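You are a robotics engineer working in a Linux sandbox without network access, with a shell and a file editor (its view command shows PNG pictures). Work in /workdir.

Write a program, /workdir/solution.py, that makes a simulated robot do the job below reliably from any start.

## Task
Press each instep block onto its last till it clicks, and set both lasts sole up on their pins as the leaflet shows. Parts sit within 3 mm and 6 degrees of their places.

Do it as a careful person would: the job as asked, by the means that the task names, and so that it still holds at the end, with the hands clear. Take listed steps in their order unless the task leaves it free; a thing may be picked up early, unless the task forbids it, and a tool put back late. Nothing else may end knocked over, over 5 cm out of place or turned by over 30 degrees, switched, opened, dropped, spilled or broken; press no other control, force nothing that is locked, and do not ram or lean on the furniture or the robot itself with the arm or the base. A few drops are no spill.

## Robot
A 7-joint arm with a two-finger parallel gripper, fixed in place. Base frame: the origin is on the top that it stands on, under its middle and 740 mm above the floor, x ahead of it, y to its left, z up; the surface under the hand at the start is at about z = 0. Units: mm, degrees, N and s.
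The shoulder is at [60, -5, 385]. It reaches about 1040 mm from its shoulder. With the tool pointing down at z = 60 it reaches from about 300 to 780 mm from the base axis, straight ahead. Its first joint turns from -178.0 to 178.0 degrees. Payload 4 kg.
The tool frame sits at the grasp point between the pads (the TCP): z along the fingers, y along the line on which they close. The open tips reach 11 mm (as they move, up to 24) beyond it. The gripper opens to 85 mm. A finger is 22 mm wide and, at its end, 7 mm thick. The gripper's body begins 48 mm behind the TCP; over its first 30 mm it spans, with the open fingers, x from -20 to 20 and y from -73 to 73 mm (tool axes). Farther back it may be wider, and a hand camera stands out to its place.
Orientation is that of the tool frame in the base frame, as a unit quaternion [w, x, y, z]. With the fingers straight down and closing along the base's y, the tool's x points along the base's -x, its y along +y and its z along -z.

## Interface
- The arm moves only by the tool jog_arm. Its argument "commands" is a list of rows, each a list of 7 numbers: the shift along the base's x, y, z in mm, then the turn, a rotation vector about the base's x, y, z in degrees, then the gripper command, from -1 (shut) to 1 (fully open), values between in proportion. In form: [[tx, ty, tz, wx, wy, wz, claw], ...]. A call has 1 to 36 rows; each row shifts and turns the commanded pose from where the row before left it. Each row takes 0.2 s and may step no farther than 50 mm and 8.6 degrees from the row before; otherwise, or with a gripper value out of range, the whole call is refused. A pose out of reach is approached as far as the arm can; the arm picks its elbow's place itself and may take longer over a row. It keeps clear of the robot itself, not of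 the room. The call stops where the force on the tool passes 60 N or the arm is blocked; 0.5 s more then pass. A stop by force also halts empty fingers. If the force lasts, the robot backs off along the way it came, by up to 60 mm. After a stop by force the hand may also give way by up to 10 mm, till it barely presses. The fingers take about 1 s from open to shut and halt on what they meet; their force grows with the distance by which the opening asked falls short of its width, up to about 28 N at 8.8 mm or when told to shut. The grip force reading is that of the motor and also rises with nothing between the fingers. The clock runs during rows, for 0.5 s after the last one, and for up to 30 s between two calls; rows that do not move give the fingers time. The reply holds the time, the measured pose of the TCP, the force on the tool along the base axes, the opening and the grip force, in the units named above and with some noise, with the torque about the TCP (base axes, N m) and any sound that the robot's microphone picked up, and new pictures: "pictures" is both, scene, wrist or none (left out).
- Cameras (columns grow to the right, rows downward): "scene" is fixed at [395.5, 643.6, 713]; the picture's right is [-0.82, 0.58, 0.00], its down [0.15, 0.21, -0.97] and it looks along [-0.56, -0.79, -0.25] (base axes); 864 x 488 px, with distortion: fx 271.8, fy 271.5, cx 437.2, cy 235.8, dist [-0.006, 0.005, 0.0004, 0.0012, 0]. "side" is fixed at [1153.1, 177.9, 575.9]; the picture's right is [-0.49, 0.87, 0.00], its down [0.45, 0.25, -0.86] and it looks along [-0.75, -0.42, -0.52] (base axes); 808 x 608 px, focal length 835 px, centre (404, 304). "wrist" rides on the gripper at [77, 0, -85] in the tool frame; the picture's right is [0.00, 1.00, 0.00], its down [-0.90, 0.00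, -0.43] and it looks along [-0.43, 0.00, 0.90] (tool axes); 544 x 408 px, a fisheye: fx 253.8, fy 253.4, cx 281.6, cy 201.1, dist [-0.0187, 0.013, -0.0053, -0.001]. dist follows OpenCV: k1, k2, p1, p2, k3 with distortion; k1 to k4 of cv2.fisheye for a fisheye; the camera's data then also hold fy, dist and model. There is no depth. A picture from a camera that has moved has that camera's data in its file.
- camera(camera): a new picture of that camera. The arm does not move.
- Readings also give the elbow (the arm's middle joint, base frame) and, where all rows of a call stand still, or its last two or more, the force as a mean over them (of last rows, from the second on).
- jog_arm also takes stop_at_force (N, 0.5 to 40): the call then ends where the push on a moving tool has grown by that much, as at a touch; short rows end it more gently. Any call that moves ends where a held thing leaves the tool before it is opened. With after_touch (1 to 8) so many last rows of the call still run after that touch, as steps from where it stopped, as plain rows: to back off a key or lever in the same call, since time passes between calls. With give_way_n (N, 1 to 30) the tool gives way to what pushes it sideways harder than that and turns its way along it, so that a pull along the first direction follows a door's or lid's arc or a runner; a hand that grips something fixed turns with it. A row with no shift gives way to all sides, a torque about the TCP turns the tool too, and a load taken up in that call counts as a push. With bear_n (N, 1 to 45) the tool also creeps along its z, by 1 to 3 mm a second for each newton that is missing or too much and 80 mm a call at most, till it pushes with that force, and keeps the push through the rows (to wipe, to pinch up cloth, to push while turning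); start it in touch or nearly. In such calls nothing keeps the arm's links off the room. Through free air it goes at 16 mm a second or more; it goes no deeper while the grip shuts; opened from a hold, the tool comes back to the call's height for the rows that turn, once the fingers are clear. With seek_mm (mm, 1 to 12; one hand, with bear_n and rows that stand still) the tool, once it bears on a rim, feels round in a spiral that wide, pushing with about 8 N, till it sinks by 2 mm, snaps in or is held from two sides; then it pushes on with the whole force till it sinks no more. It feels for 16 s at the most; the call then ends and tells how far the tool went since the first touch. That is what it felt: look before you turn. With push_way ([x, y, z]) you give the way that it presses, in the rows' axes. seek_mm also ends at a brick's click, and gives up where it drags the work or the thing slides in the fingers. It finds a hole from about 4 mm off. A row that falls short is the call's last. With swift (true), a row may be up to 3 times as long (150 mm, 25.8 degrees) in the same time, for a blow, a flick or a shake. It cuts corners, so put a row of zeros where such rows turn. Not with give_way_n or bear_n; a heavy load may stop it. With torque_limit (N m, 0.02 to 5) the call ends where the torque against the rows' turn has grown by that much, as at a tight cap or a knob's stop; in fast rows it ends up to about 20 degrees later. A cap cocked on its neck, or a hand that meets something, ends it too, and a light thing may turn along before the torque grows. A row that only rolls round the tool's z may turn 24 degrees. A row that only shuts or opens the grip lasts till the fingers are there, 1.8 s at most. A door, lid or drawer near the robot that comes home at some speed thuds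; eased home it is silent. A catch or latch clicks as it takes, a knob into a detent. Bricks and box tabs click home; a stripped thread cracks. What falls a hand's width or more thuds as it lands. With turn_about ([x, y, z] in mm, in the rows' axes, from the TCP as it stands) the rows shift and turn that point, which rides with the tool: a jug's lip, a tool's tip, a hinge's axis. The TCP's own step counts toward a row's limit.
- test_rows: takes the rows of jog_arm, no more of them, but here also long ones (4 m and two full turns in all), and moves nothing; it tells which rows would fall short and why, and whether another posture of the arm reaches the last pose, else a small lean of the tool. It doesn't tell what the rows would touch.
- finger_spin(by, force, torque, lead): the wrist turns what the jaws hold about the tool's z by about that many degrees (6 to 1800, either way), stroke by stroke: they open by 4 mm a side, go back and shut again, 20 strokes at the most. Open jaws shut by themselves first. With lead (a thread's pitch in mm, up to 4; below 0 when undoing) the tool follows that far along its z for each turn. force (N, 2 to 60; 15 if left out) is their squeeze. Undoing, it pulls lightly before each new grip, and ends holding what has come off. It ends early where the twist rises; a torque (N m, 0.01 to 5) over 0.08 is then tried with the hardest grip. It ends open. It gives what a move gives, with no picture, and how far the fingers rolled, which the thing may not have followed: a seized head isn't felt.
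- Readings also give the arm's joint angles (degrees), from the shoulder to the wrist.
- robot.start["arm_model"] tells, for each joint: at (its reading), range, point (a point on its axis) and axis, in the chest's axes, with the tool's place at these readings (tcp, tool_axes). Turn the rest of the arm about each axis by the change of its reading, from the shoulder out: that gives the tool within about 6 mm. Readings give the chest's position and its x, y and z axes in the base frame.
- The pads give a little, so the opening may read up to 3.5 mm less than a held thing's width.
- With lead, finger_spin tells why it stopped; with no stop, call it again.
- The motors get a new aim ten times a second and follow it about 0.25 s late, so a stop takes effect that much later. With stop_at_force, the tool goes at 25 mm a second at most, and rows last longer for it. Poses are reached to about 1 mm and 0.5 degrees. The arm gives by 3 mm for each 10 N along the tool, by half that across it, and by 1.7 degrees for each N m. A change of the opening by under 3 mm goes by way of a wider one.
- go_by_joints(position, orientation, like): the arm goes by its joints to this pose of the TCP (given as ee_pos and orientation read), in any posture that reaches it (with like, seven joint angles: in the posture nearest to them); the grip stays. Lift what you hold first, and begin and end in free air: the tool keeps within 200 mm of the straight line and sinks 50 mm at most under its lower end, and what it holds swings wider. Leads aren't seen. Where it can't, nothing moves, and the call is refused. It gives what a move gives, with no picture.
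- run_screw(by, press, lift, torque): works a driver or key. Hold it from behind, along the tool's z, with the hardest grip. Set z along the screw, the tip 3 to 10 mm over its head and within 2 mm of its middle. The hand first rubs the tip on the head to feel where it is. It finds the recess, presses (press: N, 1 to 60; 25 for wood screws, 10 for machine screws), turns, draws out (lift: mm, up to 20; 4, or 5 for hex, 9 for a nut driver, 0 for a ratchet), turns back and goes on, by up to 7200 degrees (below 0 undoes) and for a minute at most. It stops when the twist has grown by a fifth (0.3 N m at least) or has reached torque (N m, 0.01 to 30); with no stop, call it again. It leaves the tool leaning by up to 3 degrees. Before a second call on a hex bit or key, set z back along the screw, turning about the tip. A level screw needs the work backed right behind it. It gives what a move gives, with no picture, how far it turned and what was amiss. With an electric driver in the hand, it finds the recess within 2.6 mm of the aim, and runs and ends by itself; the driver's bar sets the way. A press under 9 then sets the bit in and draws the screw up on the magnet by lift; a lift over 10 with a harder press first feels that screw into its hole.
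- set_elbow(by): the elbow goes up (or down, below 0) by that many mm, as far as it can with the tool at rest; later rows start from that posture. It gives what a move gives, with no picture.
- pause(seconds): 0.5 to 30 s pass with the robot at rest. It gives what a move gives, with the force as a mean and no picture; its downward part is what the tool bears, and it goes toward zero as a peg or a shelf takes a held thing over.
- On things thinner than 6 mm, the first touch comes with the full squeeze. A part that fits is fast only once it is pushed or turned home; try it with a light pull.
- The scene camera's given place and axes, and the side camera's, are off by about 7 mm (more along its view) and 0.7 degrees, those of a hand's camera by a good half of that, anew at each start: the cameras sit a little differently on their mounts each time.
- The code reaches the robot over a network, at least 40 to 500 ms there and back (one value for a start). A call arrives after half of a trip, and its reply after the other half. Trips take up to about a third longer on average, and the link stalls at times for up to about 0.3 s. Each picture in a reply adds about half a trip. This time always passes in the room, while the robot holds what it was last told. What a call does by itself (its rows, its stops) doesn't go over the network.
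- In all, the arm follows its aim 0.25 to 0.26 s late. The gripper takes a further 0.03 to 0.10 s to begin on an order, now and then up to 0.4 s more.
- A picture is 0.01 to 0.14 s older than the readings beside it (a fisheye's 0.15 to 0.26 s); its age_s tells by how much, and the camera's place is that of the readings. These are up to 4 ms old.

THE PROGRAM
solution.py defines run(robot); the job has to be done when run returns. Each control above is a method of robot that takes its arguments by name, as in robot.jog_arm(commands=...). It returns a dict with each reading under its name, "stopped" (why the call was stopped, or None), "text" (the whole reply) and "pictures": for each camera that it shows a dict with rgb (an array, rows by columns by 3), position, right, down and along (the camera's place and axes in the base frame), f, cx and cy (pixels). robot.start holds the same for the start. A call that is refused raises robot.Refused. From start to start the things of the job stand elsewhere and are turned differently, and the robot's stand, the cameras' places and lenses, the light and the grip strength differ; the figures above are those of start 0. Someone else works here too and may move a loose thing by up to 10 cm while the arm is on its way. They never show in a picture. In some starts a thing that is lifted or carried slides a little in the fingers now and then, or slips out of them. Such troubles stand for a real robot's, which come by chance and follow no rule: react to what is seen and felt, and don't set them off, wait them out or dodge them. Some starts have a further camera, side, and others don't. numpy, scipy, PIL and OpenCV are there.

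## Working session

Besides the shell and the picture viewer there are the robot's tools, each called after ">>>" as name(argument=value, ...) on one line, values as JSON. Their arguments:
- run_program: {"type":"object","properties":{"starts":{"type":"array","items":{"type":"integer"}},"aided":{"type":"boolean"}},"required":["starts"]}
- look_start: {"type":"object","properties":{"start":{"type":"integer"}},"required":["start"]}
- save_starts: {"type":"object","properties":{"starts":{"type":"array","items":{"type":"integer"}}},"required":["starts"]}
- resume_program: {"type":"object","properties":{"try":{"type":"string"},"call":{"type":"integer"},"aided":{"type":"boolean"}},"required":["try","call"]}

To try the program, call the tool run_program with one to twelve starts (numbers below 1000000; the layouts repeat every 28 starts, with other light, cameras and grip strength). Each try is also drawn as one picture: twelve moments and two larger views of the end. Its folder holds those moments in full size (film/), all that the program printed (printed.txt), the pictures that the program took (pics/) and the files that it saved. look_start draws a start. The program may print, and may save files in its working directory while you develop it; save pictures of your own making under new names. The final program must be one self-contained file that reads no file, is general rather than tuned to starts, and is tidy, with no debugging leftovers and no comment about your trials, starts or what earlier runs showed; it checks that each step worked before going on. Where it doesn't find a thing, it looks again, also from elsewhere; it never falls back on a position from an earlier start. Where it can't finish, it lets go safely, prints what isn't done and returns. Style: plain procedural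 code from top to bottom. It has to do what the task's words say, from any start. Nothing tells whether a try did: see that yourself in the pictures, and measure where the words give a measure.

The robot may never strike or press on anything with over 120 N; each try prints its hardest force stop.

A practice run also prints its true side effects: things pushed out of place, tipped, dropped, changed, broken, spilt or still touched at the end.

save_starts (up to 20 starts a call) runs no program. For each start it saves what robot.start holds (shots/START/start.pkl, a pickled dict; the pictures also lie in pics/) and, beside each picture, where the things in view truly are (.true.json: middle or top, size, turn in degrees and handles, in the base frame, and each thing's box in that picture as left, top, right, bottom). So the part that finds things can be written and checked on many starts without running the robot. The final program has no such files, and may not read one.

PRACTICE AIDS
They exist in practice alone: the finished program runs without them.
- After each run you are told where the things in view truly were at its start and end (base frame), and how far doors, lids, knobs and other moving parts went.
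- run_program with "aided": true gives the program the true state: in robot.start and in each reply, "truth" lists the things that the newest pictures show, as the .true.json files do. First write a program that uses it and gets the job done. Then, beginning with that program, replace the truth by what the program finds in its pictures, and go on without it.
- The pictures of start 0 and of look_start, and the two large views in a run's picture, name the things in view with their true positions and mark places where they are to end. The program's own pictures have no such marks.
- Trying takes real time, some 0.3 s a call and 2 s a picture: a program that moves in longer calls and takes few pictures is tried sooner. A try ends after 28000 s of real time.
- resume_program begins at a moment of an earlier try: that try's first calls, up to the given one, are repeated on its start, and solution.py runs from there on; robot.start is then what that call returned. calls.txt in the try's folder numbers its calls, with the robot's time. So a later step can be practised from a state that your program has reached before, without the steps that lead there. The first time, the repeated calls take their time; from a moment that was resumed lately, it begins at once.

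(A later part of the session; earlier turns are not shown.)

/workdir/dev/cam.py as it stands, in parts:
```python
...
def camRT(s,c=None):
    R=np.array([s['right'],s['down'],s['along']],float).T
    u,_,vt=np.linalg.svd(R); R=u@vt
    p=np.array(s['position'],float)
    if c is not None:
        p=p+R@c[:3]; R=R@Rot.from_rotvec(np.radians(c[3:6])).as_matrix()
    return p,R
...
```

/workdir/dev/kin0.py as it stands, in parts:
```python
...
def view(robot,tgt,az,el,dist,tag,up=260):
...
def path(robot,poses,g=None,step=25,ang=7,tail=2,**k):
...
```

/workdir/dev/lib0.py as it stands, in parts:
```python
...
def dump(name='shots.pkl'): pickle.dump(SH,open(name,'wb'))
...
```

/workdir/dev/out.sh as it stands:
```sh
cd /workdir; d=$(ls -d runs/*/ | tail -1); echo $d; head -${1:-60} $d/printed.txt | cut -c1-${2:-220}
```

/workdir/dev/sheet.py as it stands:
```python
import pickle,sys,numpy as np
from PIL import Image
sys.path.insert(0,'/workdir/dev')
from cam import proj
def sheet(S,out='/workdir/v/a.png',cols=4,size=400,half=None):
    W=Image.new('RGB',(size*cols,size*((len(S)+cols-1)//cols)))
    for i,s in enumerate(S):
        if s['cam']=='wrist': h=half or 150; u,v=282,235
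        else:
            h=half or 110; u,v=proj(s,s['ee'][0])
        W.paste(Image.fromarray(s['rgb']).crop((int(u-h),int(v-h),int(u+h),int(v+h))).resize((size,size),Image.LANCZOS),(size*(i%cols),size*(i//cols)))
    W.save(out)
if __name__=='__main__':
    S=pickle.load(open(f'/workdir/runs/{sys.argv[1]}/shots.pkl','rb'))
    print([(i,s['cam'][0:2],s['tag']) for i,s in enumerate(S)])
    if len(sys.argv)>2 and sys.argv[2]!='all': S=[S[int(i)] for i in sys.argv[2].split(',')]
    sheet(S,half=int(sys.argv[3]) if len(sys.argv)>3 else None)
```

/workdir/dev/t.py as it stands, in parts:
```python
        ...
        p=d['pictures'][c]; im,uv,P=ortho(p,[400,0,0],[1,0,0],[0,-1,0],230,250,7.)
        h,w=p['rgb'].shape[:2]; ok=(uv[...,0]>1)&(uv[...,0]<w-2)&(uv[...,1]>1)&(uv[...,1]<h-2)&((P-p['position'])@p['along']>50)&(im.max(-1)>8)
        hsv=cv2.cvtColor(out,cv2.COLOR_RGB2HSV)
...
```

```bash
cd /workdir; sh dev/out.sh 60 200 | cut -c1-175; python3 dev/sheet.py 016_start0 all 120
```

```text
runs/016_start0/
gj [-28.99  29.51   9.6  103.31  -6.38  47.71 -48.34] [-27.9, 29.1, 11.4, 103.9, -7.6, 47.6, -47.0] None [-0.6  0.2  0.4]
 t 136.2 p [415.9, -255.1, 160.1] F [-0.5, 0.0, 0.6] T [0.01, -0.04, 0.01] gap 0.0 15.8 q [-29  37  10 107 -10  37 -45]
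   >> ["stopped in row 8: the force on the tool changed by as much as was asked; the commanded pose now lies on the row's line, as far along as the tool got"]
touch t 140.1 p [416.3, -255.4, 149.1] F [-0.2, 0.0, 0.0] T [-0.01, 0.03, 0.0] gap 0.0 15.7 q [-29  38  10 107 -10  36 -45]
    mean [-0.26, -0.12, 0.33]
   TRUTH [('left l', [415.0, -313.0, 86.0], 1.0, 176, [46.0, 127.0])]
more t 143.1 p [417.5, -255.2, 149.2] F [-1.1, 1.4, 8.2] T [0.09, 0.05, 0.02] gap 0.0 15.9 q [-29  38  10 107 -10  36 -44]
    mean [-0.69, 1.47, 8.25]
   TRUTH [('left l', [416.0, -313.0, 87.0], 1.0, 176, [46.0, 127.0])]
   >> ["stopped in row 2: the force on the tool changed by as much as was asked; the commanded pose now lies on the row's line, as far along as the tool got"]
more t 146.6 p [417.4, -255.3, 149.3] F [0.0, -0.1, 0.6] T [-0.03, 0.0, 0.03] gap 0.0 15.8 q [-29  38  10 107 -10  36 -45]
    mean [0.13, 0.07, 0.3]
   TRUTH [('left l', [416.0, -313.0, 87.0], 1.0, 176, [46.0, 127.0])]
more t 149.6 p [417.2, -254.9, 149.1] F [-1.4, 0.5, 8.3] T [0.1, 0.04, 0.0] gap 0.0 15.1 q [-29  38  10 107 -10  36 -45]
    mean [-0.74, 0.73, 7.96]
   TRUTH [('left l', [416.0, -313.0, 87.0], 1.0, 177, [47.0, 127.0])]
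more t 152.6 p [418.0, -254.8, 149.1] F [-2.0, 2.5, 14.3] T [0.17, 0.1, 0.01] gap 0.0 15.6 q [-29  38  10 107 -11  36 -45]
    mean [-1.42, 2.21, 14.3]
   TRUTH [('left l', [416.0, -313.0, 87.0], 1.0, 176, [46.0, 127.0])]
   TRUTH [('left l', [415.0, -313.0, 87.0], 1.0, 176, [46.0, 127.0])]
grip t 165.0 p [414.9, -275.3, 105.7] F [-0.1, 0.4, 0.9] T [0.0, 0.01, -0.03] gap 54.3 27.7 q [-32  44   9 106 -12  30 -41]
    mean [-0.34, 0.21, 0.21]
   TRUTH [('left l', [417.0, -313.0, 87.0], 2.0, 176, [46.0, 127.0])]
turn t 167.2 p [418.9, -275.1, 105.7] F [0.2, 2.8, 1.0] T [0.06, -0.04, -0.03] gap 54.3 27.7 q [-33  44   6 106  -9  31 -35]
   TRUTH [('left l', [426.0, -312.0, 86.0], 11.0, 176, [45.0, 127.0])]
turn t 169.3 p [422.0, -273.9, 105.6] F [-3.3, 3.4, 1.1] T [-0.04, -0.02, 0.05] gap 54.3 27.4 q [-34  44   4 105  -6  31 -29]
   TRUTH [('left l', [435.0, -309.0, 86.0], 20.0, 176, [45.0, 127.0])]
turn t 171.5 p [424.8, -272.7, 105.6] F [-2.1, 3.9, 1.2] T [0.12, 0.04, -0.04] gap 54.3 28.0 q [-36  44   2 105  -4  31 -23]
   TRUTH [('left l', [443.0, -305.0, 86.0], 29.0, 176, [45.0, 127.0])]
pull t 173.4 p [424.8, -272.7, 105.6] F [-0.5, 4.0, -4.4] T [0.05, -0.01, -0.01] gap 54.3 27.3 q [-36  44   2 105  -3  31 -23]
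   TRUTH [('left l', [443.0, -305.0, 86.0], 29.0, 176, [46.0, 127.0])]
pull t 175.4 p [424.7, -273.5, 110.1] F [-1.3, 3.6, -2.7] T [0.18, 0.04, -0.01] gap 54.3 27.8 q [-36  44   2 104  -3  32 -22]
   TRUTH [('left l', [443.0, -306.0, 90.0], 29.0, 176, [49.0, 132.0])]
pull t 177.4 p [425.0, -273.3, 113.1] F [-1.0, 1.9, -3.3] T [0.17, 0.1, 0.02] gap 54.3 27.8 q [-36  44   2 104  -3  32 -23]
   TRUTH [('left l', [444.0, -306.0, 93.0], 29.0, 176, [52.0, 135.0])]
   TRUTH [('left l', [442.0, -307.0, 90.0], 28.0, 175, [47.0, 133.0])]
   TRUTH [('left l', [442.0, -307.0, 90.0], 28.0, 175, [47.0, 133.0])]
noview onpin -60 14
noview onpin -180 15
[(0, 'si', 'l'), (1, 'si', 'l'), (2, 'si', 'l'), (3, 'si', 'l'), (4, 'si', 'l'), (5, 'si', 'l'), (6, 'wr', 'top'), (7, 'si', 'l'), (8, 'si', 'l'), (9, 'si', 'l'), (10, 'si', 'l'), (11, 'si', 'l'), (12, 'si', 'l'), (13, 'si', 'l'), (14, 'si', 'l'), (15, 'si', 'l'), (16, 'wr', 'onpin'), (17, 'wr', 'onpin'), (18, 'wr', 'onpin'), (19, 'wr', 'onpin')]
```

```bash
cd /workdir
cd dev; python3 - <<'E'
from cam import *
import json,glob
for run in ('004','014','016'):
  S=[s for s in pickle.load(open(f'../runs/{run}_start0/shots.pkl','rb')) if s['cam']=='wrist']
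  for s in S[::3 if run=='004' else 1]:
    p,R=s['ee']; pc,Rc=camRT(s); print(run,p-(pc-R@[77,0,-85]),np.degrees(Rot.from_matrix(R.T@Rc).as_rotvec()), [t['centre'] for t in s['truth'] if t['name']=='left last'])
for k in range(0,28,3):
    s=pickle.load(open(f'../shots/{k}/start.pkl','rb')); w=s['pictures']['wrist']; pc,Rc=camRT(w); q=s['orientation']; R=Rot.from_quat(q[1:]+q[:1]).as_matrix()
    print(k,np.array(s['ee_pos'])-(pc-R@[77,0,-85]),np.degrees(Rot.from_matrix(R.T@Rc).as_rotvec()),q,{t['foot_top_z'][0] for f in glob.glob(f'../shots/{k}/pics/*.true.json') for t in json.load(open(f))['things']})
E
```

```text
004 [-0.54 -0.88  0.28] [-19.88 -19.93  88.52] [[606.0, -241.0, 34.0]]
004 [-0.8  -0.58  0.72] [-19.78 -20.09  88.36] [[606.0, -241.0, 34.0]]
004 [-0.34  0.21  0.57] [-20.03 -19.85  88.38] [[606.0, -241.0, 34.0]]
004 [-0.64 -0.64  0.58] [-20.15 -19.95  88.48] [[606.0, -241.0, 34.0]]
004 [-0.44 -0.67  0.41] [-20.13 -20.02  88.35] [[606.0, -241.0, 34.0]]
004 [-0.66 -0.66  0.52] [-19.8  -20.08  88.43] [[606.0, -241.0, 34.0]]
004 [-0.67 -1.08  0.67] [-19.93 -19.82  88.47] [[606.0, -241.0, 34.0]]
004 [-0.65 -0.8   0.45] [-20.05 -19.84  88.37] [[606.0, -241.0, 34.0]]
004 [-0.58 -0.53  0.42] [-20.13 -19.98  88.32] [[606.0, -241.0, 34.0]]
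004 [-0.62 -0.4   0.26] [-19.74 -20.04  88.43] [[606.0, -241.0, 34.0]]
004 [-0.42 -0.71  0.4 ] [-19.9  -19.85  88.37] [[606.0, -241.0, 34.0]]
004 [-0.51 -0.96  0.22] [-20.04 -19.83  88.51] [[606.0, -241.0, 34.0]]
004 [-0.67 -0.61  0.39] [-20.15 -20.    88.43] [[606.0, -241.0, 34.0]]
014 [-0.93 -0.29  0.15] [-19.88 -19.98  88.31] [[606.0, -241.0, 34.0]]
014 [-0.76 -0.22 -0.  ] [-19.77 -19.98  88.37] [[606.0, -241.0, 34.0]]
014 [-0.1   0.02 -0.02] [-19.86 -19.95  88.25] [[675.0, -231.0, 34.0]]
014 [-0.78 -0.84  0.31] [-19.9  -19.95  88.39] [[675.0, -231.0, 34.0]]
014 [-0.64 -0.98  0.26] [-19.98 -19.89  88.48] [[675.0, -231.0, 34.0]]
014 [ 0.05 -0.2   0.12] [-19.96 -20.11  88.23] [[675.0, -231.0, 34.0]]
014 [-0.19 -0.37  0.26] [-19.95 -20.07  88.42] [[675.0, -231.0, 34.0]]
014 [-0.69 -0.42  0.17] [-19.95 -19.89  88.4 ] [[675.0, -231.0, 34.0]]
014 [-0.37 -0.11 -0.07] [-19.86 -20.09  88.34] [[675.0, -231.0, 34.0]]
014 [-0.26 -0.62  0.47] [-20.1  -20.03  88.41] [[675.0, -231.0, 34.0]]
014 [-0.19 -0.49  0.08] [-20.   -20.13  88.31] [[675.0, -231.0, 34.0]]
016 [-0.14 -0.58  0.41] [-20.08 -19.96  88.42] [[415.0, -313.0, 87.0]]
016 [-0.58 -0.13  0.1 ] [-19.91 -20.02  88.3 ] [[442.0, -307.0, 90.0]]
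016 [-0.22 -0.31  0.14] [-19.97 -20.07  88.28] [[442.0, -307.0, 90.0]]
016 [-0.18 -0.43  0.15] [-20.06 -20.09  88.3 ] [[442.0, -307.0, 90.0]]
016 [-0.31 -0.48  0.44] [-20.1  -20.14  88.29] [[442.0, -307.0, 90.0]]
0 [-0.7 -0.6  0.4] [-19.9  -19.9   88.45] [0.0, 0.0, 1.0, 0.0] {0.0}
3 [0.26 0.43 0.39] [-20.01 -19.93  88.39] [0.002, 0.0, 1.0, 0.001] {0.0}
6 [-0.9  -0.05  0.1 ] [-20.04 -20.06  88.28] [0.0, 0.001, 1.0, 0.0] {0.0}
9 [ 0.6 -0.9  0.3] [-20.03 -19.97  88.36] [0.0, 0.0, 1.0, 0.0] {0.0}
12 [-0.37 -0.6   0.25] [-19.85 -19.99  88.38] [0.001, 0.0, 1.0, 0.0] {0.0}
15 [0.1 0.5 0.4] [-19.96 -19.88  88.32] [0.0, 0.0, 1.0, 0.0] {0.0}
18 [-0.2 -0.8  0.6] [-20.05 -19.87  88.38] [0.0, 0.0, 1.0, 0.0] {0.0}
21 [0.23 0.   0.35] [-20.08 -19.92  88.42] [0.001, 0.0, 1.0, 0.0] {0.0}
24 [ 0.4  -0.44  0.4 ] [-20.   -19.97  88.4 ] [0.0, -0.002, 1.0, -0.001] {0.0}
27 [ 0.43 -0.4   0.35] [-19.99 -20.01  88.44] [0.001, 0.0, 1.0, 0.0] {0.0}
```

```bash
mkdir -p /workdir/src; cd /workdir/src; cat > a_head.py <<'E'
"""Press each instep block onto its last and set both lasts sole up on their pins.

Units are mm, degrees and N. A pose is a 4 x 4 matrix in the base frame.
"""
from types import SimpleNamespace

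import cv2
import numpy as np
from scipy.optimize import least_squares
from scipy.spatial.transform import Rotation

X, Y, Z = 0, 1, 2


class Trouble(Exception):
    """A step did not work; the text says why."""


# ---------------------------------------------------------------- poses

def shift(x=0.0, y=0.0, z=0.0):
    pose = np.eye(4)
    pose[:3, 3] = x, y, z
    return pose


def turn(axis, degrees):
    """Pose turned about one axis, or a stack of them for an array of angles."""
    angle = np.radians(np.asarray(degrees, float))
    pose = np.tile(np.eye(4), angle.shape + (1, 1))
    j, k = (axis + 1) % 3, (axis + 2) % 3
    pose[..., j, j] = pose[..., k, k] = np.cos(angle)
    pose[..., k, j] = np.sin(angle)
    pose[..., j, k] = -np.sin(angle)
    return pose


def nudge(step):
    """Pose from a shift and a rotation vector."""
    pose = shift(*step[:3])
    pose[:3, :3] = cv2.Rodrigues(np.radians(np.asarray(step[3:6], float)))[0]
    return pose


def step_between(a, b):
    """Shift and rotation vector, along the base axes, that lead from pose a to pose b."""
    spin = Rotation.from_matrix(b[:3, :3] @ a[:3, :3].T).as_rotvec(degrees=True)
    return np.r_[b[:3, 3] - a[:3, 3], spin]


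def inverse(pose):
    return np.linalg.inv(pose)


def place(pose, points):
    return np.asarray(points, float) @ pose[:3, :3].T + pose[:3, 3]


def norm(vectors):
    return np.linalg.norm(vectors, axis=-1)


def bearing(vector):
    return np.degrees(np.arctan2(vector[1], vector[0]))


def wrap(degrees):
    return (degrees + 180) % 360 - 180


E
cat > c_vision.py <<'E'
# ---------------------------------------------------------------- pictures

def make_view(picture):
    """A hand-camera picture with its pose and one contrast map for each colour of the job."""
    u, _, vt = np.linalg.svd(np.array([picture["right"], picture["down"], picture["along"]], float).T)
    pose = shift(*picture["position"])
    pose[:3, :3] = u @ vt
    rgb = np.asarray(picture["rgb"], np.float32)
    r, g, b = rgb[..., 0], rgb[..., 1], rgb[..., 2]
    maps = {"green": np.minimum(g - r, g - b), "yellow": np.minimum(r, g) - b, "blue": b - r,
            "slate": b - r, "white": rgb.min(axis=2)}
    soft = cv2.GaussianBlur(rgb, (0, 0), 0.8)
    hue, saturation, value = cv2.split(cv2.cvtColor(soft, cv2.COLOR_RGB2HSV))
    masks = {name: (abs(wrap(hue - mid)) < width) & (saturation > low) & (saturation <= high) & (value > dark)
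             for name, (mid, width, low, high, dark) in COLOURS.items()}
    return SimpleNamespace(rgb=rgb, pose=pose, maps=maps, masks=masks, value=value,
                           focal=np.array([picture["f"], picture["fy"]]),
                           centre=np.array([picture["cx"], picture["cy"]]), dist=picture["dist"])


def lens_gain(view, angle):
    return 1 + angle ** 2 * np.polyval(view.dist[::-1], angle ** 2)


def project(view, mount, points):
    """Pixels of base-frame points; mount is the camera's offset from its nominal place."""
    camera = view.pose @ mount
    local = (points - camera[:3, 3]) @ camera[:3, :3]
    radius = np.hypot(local[..., 0], local[..., 1]) + 1e-9
    angle = np.minimum(np.arctan2(radius, local[..., 2]), 1.6)
    return view.centre + view.focal * local[..., :2] * (angle * lens_gain(view, angle) / radius)[..., None]


def point_at_height(view, mount, pixel, height):
    """Where the ray through a pixel meets a level plane, or None if it does not."""
    flat = (np.asarray(pixel, float) - view.centre) / view.focal
    angle = radius = norm(flat) + 1e-9
    for _ in range(5):
        angle = radius / lens_gain(view, angle)
    camera = view.pose @ mount
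    ray = camera[:3, :3] @ np.r_[flat / radius * np.sin(angle), np.cos(angle)]
    if ray[Z] > -0.15:
        return None
    return camera[:3, 3] + ray * (height - camera[Z, 3]) / ray[Z]


def sample(image, pixels):
    pixels = pixels.astype(np.float32)
    return cv2.remap(image, pixels[..., 0], pixels[..., 1], cv2.INTER_LINEAR)


def draw_shape(view, mount, shape, pose):
    """Masks of a shape in a view, by colour, and the hull of each of its convex pieces."""
    pixels = project(view, mount, place(pose, shape.points))
    eye = place(inverse(pose), (view.pose @ mount)[:3, 3])
    masks, hulls = {}, []
    for colour, index, facing in shape.pieces:
        if facing is not None:
            sight = eye - shape.points[index[0]]
            if sight @ facing < 0.15 * norm(sight):
                continue
        hull = index[cv2.convexHull(pixels[index].astype(np.float32), returnPoints=False)[:, 0]]
        mask = masks.setdefault(colour, np.zeros(view.value.shape, np.uint8))
        cv2.fillConvexPoly(mask, np.round(pixels[hull] * 16).astype(np.int32), 1, shift=4)
        hulls.append((colour, hull))
    return masks, hulls, pixels


def outline(view, mount, shape, pose):
    """For each colour, points on the shape's outline: as blends of two vertices, as pixels, and their normals."""
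    masks, hulls, pixels = draw_shape(view, mount, shape, pose)
    for colour, mask in masks.items():
        first = np.concatenate([hull for name, hull in hulls if name == colour])
        second = np.concatenate([np.roll(hull, -1) for name, hull in hulls if name == colour])
        side = pixels[second] - pixels[first]
        count = np.clip(np.round(norm(side) / 4), 1, 30).astype(int) * (norm(side) > 0.7)
        edge = np.repeat(np.arange(len(first)), count)
        if not len(edge):
            continue
        share = np.concatenate([(np.arange(n) + 0.5) / n for n in count if n])[:, None]
        blend = first[edge], second[edge], share
        at = project(view, mount, place(pose, blended(shape.points, blend)))
        normal = side[edge][:, ::-1] * [1, -1] / norm(side[edge])[:, None]
        keep = sample(mask, (at + 1.7 * normal)[None])[0] == 0
        keep &= (at > 4).all(axis=1) & (at < np.array(mask.shape[::-1]) - 5).all(axis=1)
        if keep.any():
            yield colour, tuple(part[keep] for part in blend), at[keep], normal[keep]


def blended(points, blend):
    first, second, share = blend
    return points[first] * (1 - share) + points[second] * share


def find_edges(view, colour, at, normal, reach):
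    """Offset along each normal to the nearest place where the colour ends, and whether there is one."""
    steps = np.arange(-reach - 3, reach + 3.1, 0.5)
    line = at[:, None] + normal[:, None] * steps[:, None]
    level = sample(view.maps[colour], line)
    inside = sample(view.masks[colour].astype(np.float32), line)
    drop = (level[:, 4:-8] + level[:, 5:-7] - level[:, 7:-5] - level[:, 8:-4]) / 2
    ends = (inside[:, :-12] + inside[:, 2:-10] > 0.9) & (inside[:, 12:] < 0.5)
    ends[:, [0, -1]] = False
    ends[:, 1:-1] &= (drop[:, 1:-1] >= drop[:, :-2]) & (drop[:, 1:-1] > drop[:, 2:]) & (drop[:, 1:-1] > 4)
    merit = np.where(ends, drop / (1 + (steps[6:-6] / reach) ** 2 * 3), 0)
    best = np.clip(merit.argmax(axis=1), 1, merit.shape[1] - 2)
    rows = np.arange(len(at))
    before, peak, after = (drop[rows, best + k] for k in (-1, 0, 1))
    offset = steps[6:-6][best] + 0.25 * (after - before) / np.maximum(2 * peak - before - after, 1e-6)
    return offset, ends[rows, best]


E
cd ../dev; cat > shp.py <<'E'
exec(open('/workdir/src/a_head.py').read())
COLOURS={"green":(118,30,.3,1.,14),"yellow":(51,12,.55,1.,45),"blue":(220,18,.5,1.,22),"slate":(208,32,.08,.5,25),"white":(0,181,-1,.17,130)}
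exec(open('/workdir/src/c_vision.py').read())
import pickle
np.set_printoptions(precision=2,suppress=True,linewidth=170)
def shots(run,tag=None):
    return [s for s in pickle.load(open(f'/workdir/runs/{run}_start0/shots.pkl','rb')) if s['cam']=='wrist' and (tag is None or s['tag']==tag)]
M0=nudge(np.load('/workdir/dev/c004.npy'))
def overlay(view,mount,shape,pose,size=400,reach=3):
    O=list(outline(view,mount,shape,pose)); A=np.concatenate([o[2] for o in O]) if O else np.array([[272,204.],[100,100]])
    c=(A.min(0)+A.max(0))/2; h=(A.max(0)-A.min(0)).max()/2+12; k=size/2/h
    M=np.array([[k,0,size/2-k*c[0]],[0,k,size/2-k*c[1]]]); im=cv2.warpAffine(view.rgb,M,(size,size),flags=cv2.INTER_CUBIC).clip(0,255).astype(np.uint8)
    for col,bl,at,n in O:
        off,ok=find_edges(view,col,at,n,reach)
        for a,nn,o,g in zip(at,n,off,ok):
            p=np.round((a*k+M[:,2])*8).astype(int); cv2.circle(im,tuple(p),9,(255,255,255) if g else (255,0,255),-1,cv2.LINE_AA,3)
            if g: cv2.line(im,tuple(p),tuple(np.round(((a+nn*o)*k+M[:,2])*8).astype(int)),(255,0,0),1,cv2.LINE_AA,3)
    return im
def sheet(ims,cols=4,out='/workdir/v/a.png'):
    ims=list(ims)+[ims[0]*0]*(-len(ims)%cols)
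    cv2.imwrite(out,np.vstack([np.hstack(ims[i:i+cols]) for i in range(0,len(ims),cols)])[...,::-1])
E
python3 - <<'E'
exec(open('/workdir/dev/shp.py').read())
S=shots('014')[:2]+[shots('014')[3],shots('014')[6]]+shots('016')[1:]+shots('013','blue')[:4]
ims=[]
cen=[[606,-241,34]]*2+[[675,-231,34]]*2+[[442,-307,90]]*4+[[747,-210,16]]*4
for s,c in zip(S,cen):
    v=make_view(s); u=project(v,M0,np.array(c,float)); h=110 if c[2]>20 else 55; k=200/h
    ims.append(cv2.warpAffine(s['rgb'],np.array([[k,0,200-k*u[0]],[0,k,200-k*u[1]]]),(400,400),flags=cv2.INTER_CUBIC))
sheet(ims)
E
```

```text
(no output)
```

View /workdir/v/a.png

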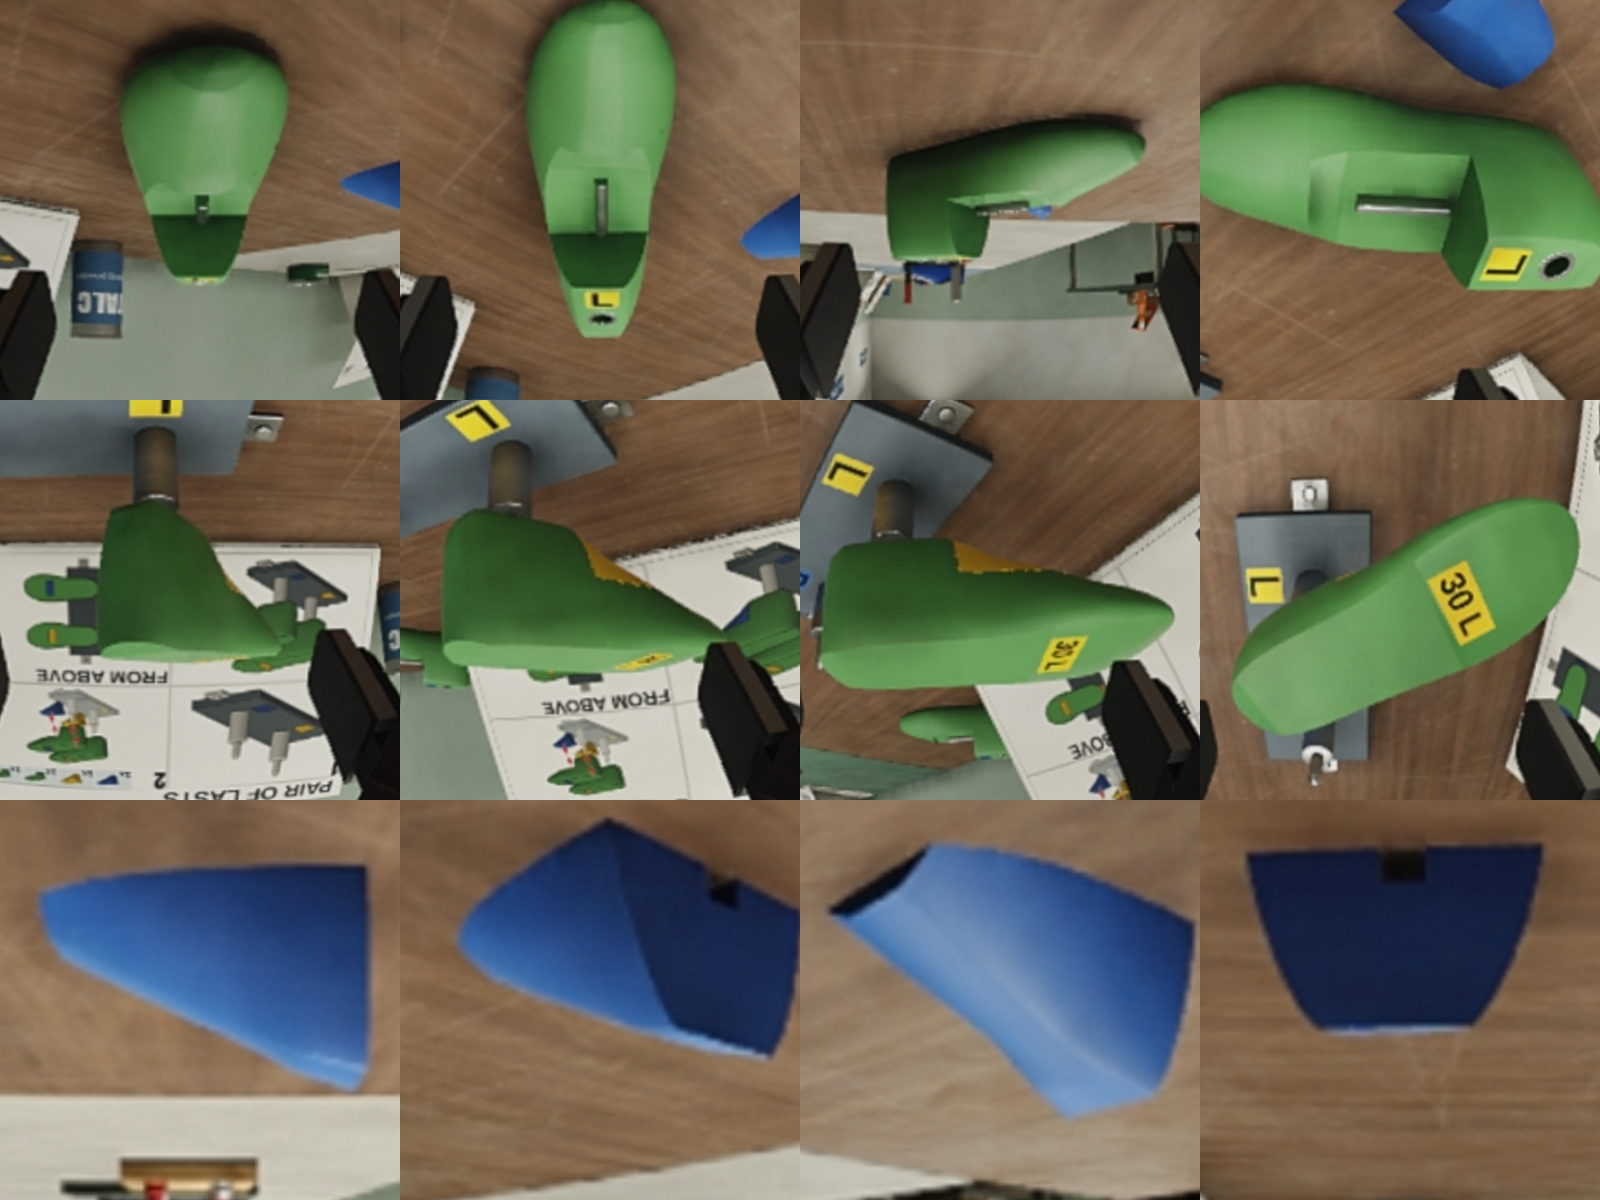

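```bash
cd /workdir/dev; cat > shapefn.py <<'E'
def make_shape(pieces):
    """A shape from convex pieces, each given as (colour, vertices, the way it faces if it is a label)."""
    ends = np.cumsum([len(points) for _, points, _ in pieces])
    return SimpleNamespace(points=np.concatenate([points for _, points, _ in pieces]).astype(float),
                           pieces=[(colour, np.arange(end - len(points), end), facing)
                                   for (colour, points, facing), end in zip(pieces, ends)])


def loft(colour, rings):
    return [(colour, np.r_[a, b], None) for a, b in zip(rings, rings[1:])]


def label(colour, x, y, length, width, heights, up):
    corners = [[x + i * length / 2, y + j * width / 2, heights[i > 0]] for i in (-1, 1) for j in (-1, 1)]
    return [(colour, np.array(corners), np.array([0, 0, up]))]


def last_ring(row, hand, low=-np.inf, high=np.inf):
    """Cross-section of a last at one row of its table, cut off below low and above high."""
    x, bottom, top, middle, width, crown = row
    z = np.clip(bottom + PROFILE[0] * (top - bottom), min(low, top), high)
    half = width * np.interp((z - bottom) / (top - bottom), PROFILE[0], PROFILE[1] + crown * PROFILE[2])
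    return np.c_[np.full(2 * len(z), x), hand * np.r_[middle + half, middle - half], np.r_[z, z]]


def make_shapes(hand, colour):
    """Bare last, block and joined last; hand is 1 for the left ones and -1 for their mirror images."""
    heel, notch, toe = LAST[:NOTCH[0] + 1], LAST[NOTCH[0]:NOTCH[1]], LAST[NOTCH[1]:]
    body = loft("green", [last_ring(row, hand) for row in heel])
    body += loft("green", [last_ring(row, hand, high=SEAT) for row in notch] + [last_ring(row, hand) for row in toe])
    for x, y, *rest in LAST_LABELS:
        body += label(colour, x, hand * y, rest[0], rest[1], rest[2:4], 1 if rest[2] > SEAT else -1)
    block = loft(colour, [last_ring(row, hand, low=SEAT) for row in notch] + [last_ring(toe[0], hand, low=np.inf)])
    return make_shape(body), make_shape(block), make_shape(body + block)
E
cat > fitlast.py <<'E'
exec(open('/workdir/dev/shp.py').read()); exec(open('/workdir/dev/shapefn.py').read())
import sys,os
LAST=np.array([[-90.5,3,69,0,9,1],[-87,1,69,0,16,1],[-81,0,69,0,21,1],[-72,0,69,0,24,1],[-58,0,69,0,26,1],[-40,0,69,0,27,1],[-21,0,69,0,28.5,1],[-15,0,67,0,29,.9],[-4,0,62,0,30,.7],[8,0,56,0,32,.5],[19,0,51,0,33,.4],[30,0,46,0,34,.3],[36,0,44,0,34,.2],[47,.5,40,0,33.5,.1],[58,1.5,37,0,31.5,0],[68,3,34,0,28,0],[77,5,31,0,22.5,0],[85,8,27,0,15,0],[90.5,12,22,0,6,0]],float)
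PROFILE=np.array([[0,.07,.2,.36,.53,.7,.86,1],[.85,.95,1,.99,.92,.8,.62,.35],[0,0,0,0,-.02,0,.05,.15]])
NOTCH=(6,12); SEAT=37.; LAST_LABELS=np.array([[-33,0,16,16,69.1,69.1],[22,0,17,34,0,0]],float)
def onT(x,y,yaw): return shift(x,y,0)@turn(Z,yaw+90)
def gen(c,yaw,R): return shift(*c)@turn(Z,yaw+90)@R@shift(0,0,-34.5)
s14=shots('014'); s16=shots('016'); s15=shots('015')
G=[ # shots, hand, which, pose, free
 (shots('004','last')+s14[:2],1,0,onT(606,-241,42),[0,1,5]),
 (s14[2:8],1,0,onT(675,-231,[t for t in s14[3]['truth'] if t['name']=='left last'][0]['yaw']),[0,1,5]),
 (shots('004','blue')+shots('013','blue'),-1,1,onT(747,-210,-176)@shift(-7.7,0,-37),[0,1,5]),
 (s16[1:],1,2,gen([442,-307,90],28-180,turn(Y,5)@turn(X,180)),range(6)),
 ([s15[-1],s16[0]],1,2,gen([415,-313,87],1-180,turn(Y,4)@turn(X,180)),range(6)),
 (shots('013','pin')[1:],1,2,gen([364,-371,27],61-180,turn(X,104)),range(6)),
 ([s15[1]],1,2,gen([415,-311,178],1-180,turn(Y,1)@turn(X,180)),range(6)),
 (shots('013','over'),1,2,gen([415,-309,177],-180,turn(Y,4)@turn(X,180)),range(6)),
]
VV=[[make_view(s) for s in g[0]] for g in G]; POS=[g[3] for g in G]; mount=M0
if os.path.exists('lastfit.pkl'): LAST,PROFILE,SEAT,LAST_LABELS,POS0,mount=pickle.load(open('lastfit.pkl','rb')); POS[:len(POS0)]=POS0
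def shapes(): return {1:make_shapes(1,'yellow'),-1:make_shapes(-1,'blue')}
def draw(sel):
    S=shapes(); sheet([overlay(VV[g][i],mount,S[G[g][1]][G[g][2]],POS[g]) for g,i in sel])
if __name__=='__main__':
    draw([(0,0),(0,13),(1,1),(1,4),(2,0),(2,12),(3,1),(3,3),(4,0),(5,0),(5,2),(6,0)])
E
python3 fitlast.py
```

```text
(no output)
```

View /workdir/v/a.png

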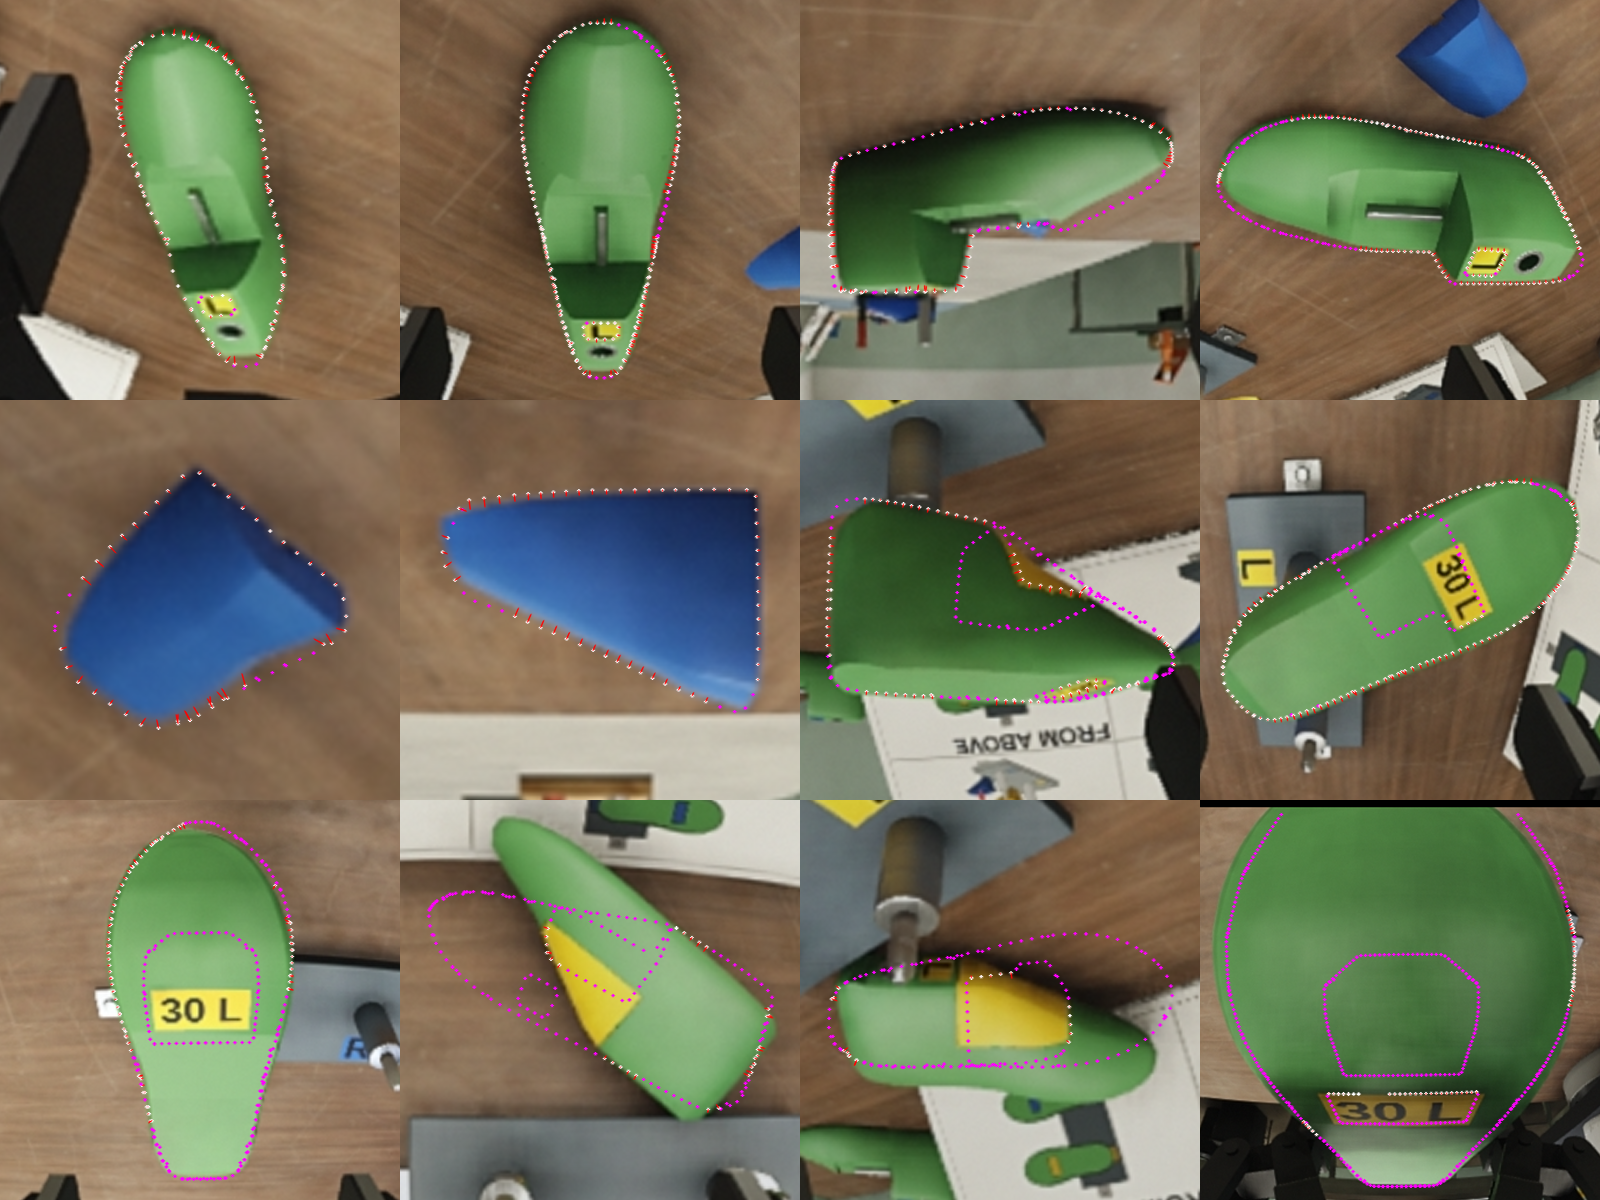

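```bash
cd /workdir; python3 - <<'E'
s=open('src/c_vision.py').read()
a=s.index('def draw_shape'); b=s.index('def blended')
s=s[:a]+'''def draw_shape(view, mount, shape, pose):
    """Paint a shape's convex pieces from far to near, each with its colour's number, and list their hulls."""
    pixels = project(view, mount, place(pose, shape.points))
    sight = place(inverse(pose), (view.pose @ mount)[:3, 3]) - shape.middles
    distance = norm(sight)
    is_label = shape.facing != 0
    canvas, hulls = np.zeros(view.value.shape, np.uint8), {}
    for k in np.argsort(1e4 * is_label - distance):
        if is_label[k] and sight[k, Z] * shape.facing[k] < 0.2 * distance[k]:
            continue
        colour, index = shape.pieces[k]
        hull = index[cv2.convexHull(pixels[index].astype(np.float32), returnPoints=False)[:, 0]]
        cv2.fillConvexPoly(canvas, np.round(pixels[hull] * 16).astype(np.int32), PAINT[colour], shift=4)
        hulls.setdefault(colour, []).append(hull)
    return canvas, hulls, pixels


def outline(view, mount, shape, pose):
    """For each colour, visible outline points: as blends of two vertices, as pixels, and their normals."""
    canvas, hulls, pixels = draw_shape(view, mount, shape, pose)
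    for colour, rings in hulls.items():
        first = np.concatenate(rings)
        second = np.concatenate([np.roll(ring, -1) for ring in rings])
        side = pixels[second] - pixels[first]
        count = np.clip(np.round(norm(side) / 4), 1, 30).astype(int) * (norm(side) > 0.7)
        edge = np.repeat(np.arange(len(first)), count)
        if not len(edge):
            continue
        share = np.concatenate([(np.arange(n) + 0.5) / n for n in count if n])[:, None]
        blend = first[edge], second[edge], share
        at = project(view, mount, place(pose, blended(shape.points, blend)))
        normal = side[edge][:, ::-1] * [1, -1] / norm(side[edge])[:, None]
        painted = (canvas == PAINT[colour]).astype(np.float32)
        inside, outside = sample(painted, np.array([at - 2 * normal, at + 1.6 * normal]))
        keep = (inside > 0.5) & (outside < 0.3)
        keep &= (at > 4).all(axis=1) & (at < np.array(canvas.shape[::-1]) - 5).all(axis=1)
        if keep.any():
            yield colour, tuple(part[keep] for part in blend), at[keep], normal[keep]


'''+s[b:]
open('src/c_vision.py','w').write(s)
s=open('dev/shapefn.py').read()
a=s.index('def make_shape('); b=s.index('def last_ring')
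s=s[:a]+'''def make_shape(pieces):
    """A shape from convex pieces: (colour, vertices, 0), or for a label 1 or -1 as it faces up or down."""
    ends = np.cumsum([len(points) for _, points, _ in pieces])
    return SimpleNamespace(points=np.concatenate([points for _, points, _ in pieces]).astype(float),
                           pieces=[(colour, np.arange(end - len(points), end))
                                   for (colour, points, _), end in zip(pieces, ends)],
                           middles=np.array([points.mean(axis=0) for _, points, _ in pieces]),
                           facing=np.array([facing for _, _, facing in pieces]))


def loft(colour, rings):
    return [(colour, np.r_[a, b], 0) for a, b in zip(rings, rings[1:])]


def label(colour, x, y, length, width, heights, facing):
    corners = [[x + i * length / 2, y + j * width / 2, heights[i > 0]] for i in (-1, 1) for j in (-1, 1)]
    return [(colour, np.array(corners), facing)]


'''+s[b:]
open('dev/shapefn.py','w').write(s)
s=open('dev/shp.py').read()
s=s.replace("exec(open('/workdir/src/c_vision","PAINT={n:k+1 for k,n in enumerate(COLOURS)}\nexec(open('/workdir/src/c_vision")
open('dev/shp.py','w').write(s)
s=open('dev/fitlast.py').read()
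s=s.replace("gen([364,-371,27],61-180","gen([364,-371,27],-57-90").replace("[22,0,17,34,0,0]","[15,0,15,34,0,0]")
s=s[:s.index("if __name__")]+'''
def collect(reach):
    S=shapes(); O=[]
    for g in range(len(G)):
        for v in VV[g]:
            for col,bl,at,n in outline(v,mount,S[G[g][1]][G[g][2]],POS[g]):
                off,ok=find_edges(v,col,at,n,reach)
                e=at+n*off[:,None]
                if ok.sum()<1: continue
                ok&=sample(v.value,(e+3*n)[None])[0]>22
                O.append((g,v,tuple(b[ok] for b in bl),e[ok],n[ok]))
    return O
def step(reach,shape=True,cal=False):
    global LAST,PROFILE,SEAT,LAST_LABELS,POS,mount
    O=collect(reach); L0,P0,S0,B0,Q0,m0=LAST.copy(),PROFILE.copy(),SEAT,LAST_LABELS.copy(),list(POS),mount
    n=len(L0); fx=[0,6,11,12,n-1]
    def unpack(x):
        global LAST,PROFILE,SEAT,LAST_LABELS,POS,mount
        k=0; POS=[]
        for g in range(len(G)):
            f=list(G[g][4]); d=np.zeros(6); d[f]=x[k:k+len(f)]; k+=len(f); POS.append(Q0[g]@nudge(d))
        if cal: mount=m0@nudge(x[k:k+6]); k+=6
        if shape:
            LAST=L0.copy(); LAST[:,1:]+=x[k:k+5*n].reshape(n,5); k+=5*n
            LAST[fx,0]+=x[k:k+5]; k+=5
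            PROFILE=P0.copy(); PROFILE[1:]+=x[k:k+16].reshape(2,8)*.03; k+=16
            LAST_LABELS=B0+x[k:k+12].reshape(2,6); k+=12; SEAT=S0+x[k]; k+=1
        return k
    def res(x):
        unpack(x); S=shapes(); r=[]
        for g,v,bl,e,nn in O:
            w=1 if g<6 else .4
            r.append(w*((project(v,mount,place(POS[g],blended(S[G[g][1]][G[g][2]].points,bl)))-e)*nn).sum(1))
        r=np.concatenate(r); res.n=len(r); r=np.sign(r)*np.sqrt(np.log1p((r/(reach/6))**2))*(reach/6)
        p=[x*.02]
        if shape:
            sl=np.diff(LAST[:,1:],axis=0)/np.diff(LAST[:,0])[:,None]; c=np.diff(sl,axis=0)
            p+=[(c*[8,3,40,2,120]).ravel(),(LAST[:,5]-REF[:,5])*.5,np.diff(PROFILE[1:],2).ravel()*5,PROFILE[2]*1,[(PROFILE[1,2]-1)*100,PROFILE[2,2]*100,(PROFILE[2,7]-.15)*100]]
            p+=[[(LAST[0,0]+LAST[-1,0])*20,((LAST[:,3]+LAST[:,4]).max()+(LAST[:,3]-LAST[:,4]).min())*10],(LAST[1:7,2]-LAST[4,2])*3,LAST[2:8,1]*2,(LAST_LABELS[0,4:]-LAST[4,2]-.2)*3,(LAST_LABELS[1,4:]-np.interp(LAST_LABELS[1,0]+np.array([-.5,.5])*LAST_LABELS[1,2],LAST[:,0],LAST[:,1])+.2)*3]
            p+=[[wrap(bearing(POS[0][:,0])-132)*3,wrap(bearing(POS[2][:,0])+86)*3]]
        return np.concatenate([r,*p])
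    N=unpack(np.zeros(400)); x=np.zeros(N)
    for it in range(3):
        r=res(x); J=np.array([(res(x+np.eye(N)[i]*.02)-r)/.02 for i in range(N)]).T if it in (0,) else J
        x=x-np.linalg.lstsq(J,r,rcond=None)[0]
    r=res(x); print(reach,res.n,'med',np.median(abs(r[:res.n])),'cost',(r[:res.n]**2).sum(),(r[res.n:]**2).sum(),flush=True)
if __name__=='__main__':
    for a in sys.argv[1:]:
        step(int(a[1:]),a[0]!='p',a[0]=='c')
    pickle.dump((LAST,PROFILE,SEAT,LAST_LABELS,POS,mount),open('lastfit.pkl','wb'))
    print(LAST,PROFILE,SEAT,LAST_LABELS,step_between(np.eye(4),mount),sep='\\n')
    for p in POS: print(place(p,[0,0,34.5]),bearing(p[:,0]),p[:3,2])
    draw([(0,0),(0,13),(1,1),(1,4),(2,0),(2,12),(3,1),(3,3),(4,0),(5,0),(5,2),(6,0)])
'''
s=s.replace("NOTCH=(6,12)","REF=LAST.copy(); NOTCH=(6,12)")
open('dev/fitlast.py','w').write(s)
E
cd dev; time python3 fitlast.py p14 p10 p8 s8 s6 s4
```

```text
14 6561 med 1.1987472736562763 cost 19617.070316142956 0.2805323077003097
10 6661 med 1.0368189152241256 cost 13130.170781136381 0.020598761180456542
8 6568 med 0.9357244291804889 cost 9687.267590481191 0.004466405368631391
8 6578 med 0.43083251647101095 cost 4569.4604567085335 141.68941046124567
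6 6621 med 0.3488722151912716 cost 2299.723357282973 129.9890339016112
4 6430 med 0.2416982101350273 cost 1086.0980371821747 140.17912744220243
[[-89.5    2.22  63.3   -0.88   9.86   3.34]
 [-87.     1.67  66.29  -0.79  13.87   3.4 ]
 [-81.     0.38  68.43  -0.59  19.41   3.55]
 [-72.    -0.1   68.11  -0.38  22.96   3.69]
 [-58.    -0.06  68.05  -0.27  24.77   3.77]
 [-40.     0.05  68.19   0.16  25.28   3.69]
 [-23.59   0.11  68.39   0.84  25.75   3.28]
 [-15.    -0.08  66.35   1.28  26.39   2.97]
 [ -4.    -0.31  60.59   1.52  27.61   2.64]
 [  8.    -0.18  54.11   1.19  29.8    2.49]
 [ 19.    -0.06  49.13   0.68  31.37   2.48]
 [ 29.86   0.07  42.85   0.11  32.07   2.59]
 [ 34.44   0.03  40.15  -0.17  32.01   2.63]
 [ 47.     0.17  33.65  -0.93  31.01   2.69]
 [ 58.     1.22  30.27  -1.54  28.77   2.73]
 [ 68.     2.55  27.2   -1.98  25.41   2.75]
 [ 77.     4.7   24.76  -2.47  20.65   2.75]
 [ 85.     6.97  20.68  -3.1   13.55   2.75]
 [ 89.49   8.12  15.11  -3.51   4.81   2.74]]
[[ 0.    0.07  0.2   0.36  0.53  0.7   0.86  1.  ]
 [ 0.92  0.98  1.    0.96  0.81  0.55  0.18 -0.09]
 [ 0.01  0.02  0.03  0.03  0.05  0.09  0.16  0.17]]
36.94471939124328
[[-34.64  -0.56  16.73  16.52  68.89  68.86]
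 [ 17.54  -1.31   5.18  36.58  -0.37  -0.38]]
[-2.24  1.4  -1.87 -0.16  0.19 -0.02]
[ 605.1  -240.26   34.5 ] 132.31688366456265 [0. 0. 1.]
[ 674.86 -229.93   34.5 ] 131.33631697707952 [0. 0. 1.]
[ 747.63 -204.37   -2.5 ] -86.18081662303767 [0. 0. 1.]
[ 442.74 -307.     90.79] -61.698247824428535 [-0.04  0.09 -1.  ]
[ 416.73 -313.31   87.36] -89.15235393681854 [ 0.08  0.06 -1.  ]
[ 347.18 -383.11   32.21] -56.56614630291642 [-0.8  -0.55 -0.23]
[ 413.76 -311.56  178.36] -88.01786790424187 [ 0.01 -0.01 -1.  ]
[ 414.32 -310.24  177.45] -89.84529881709507 [-0.    0.05 -1.  ]
real	0m22.045s
user	0m22.308s
sys	0m1.363s
```

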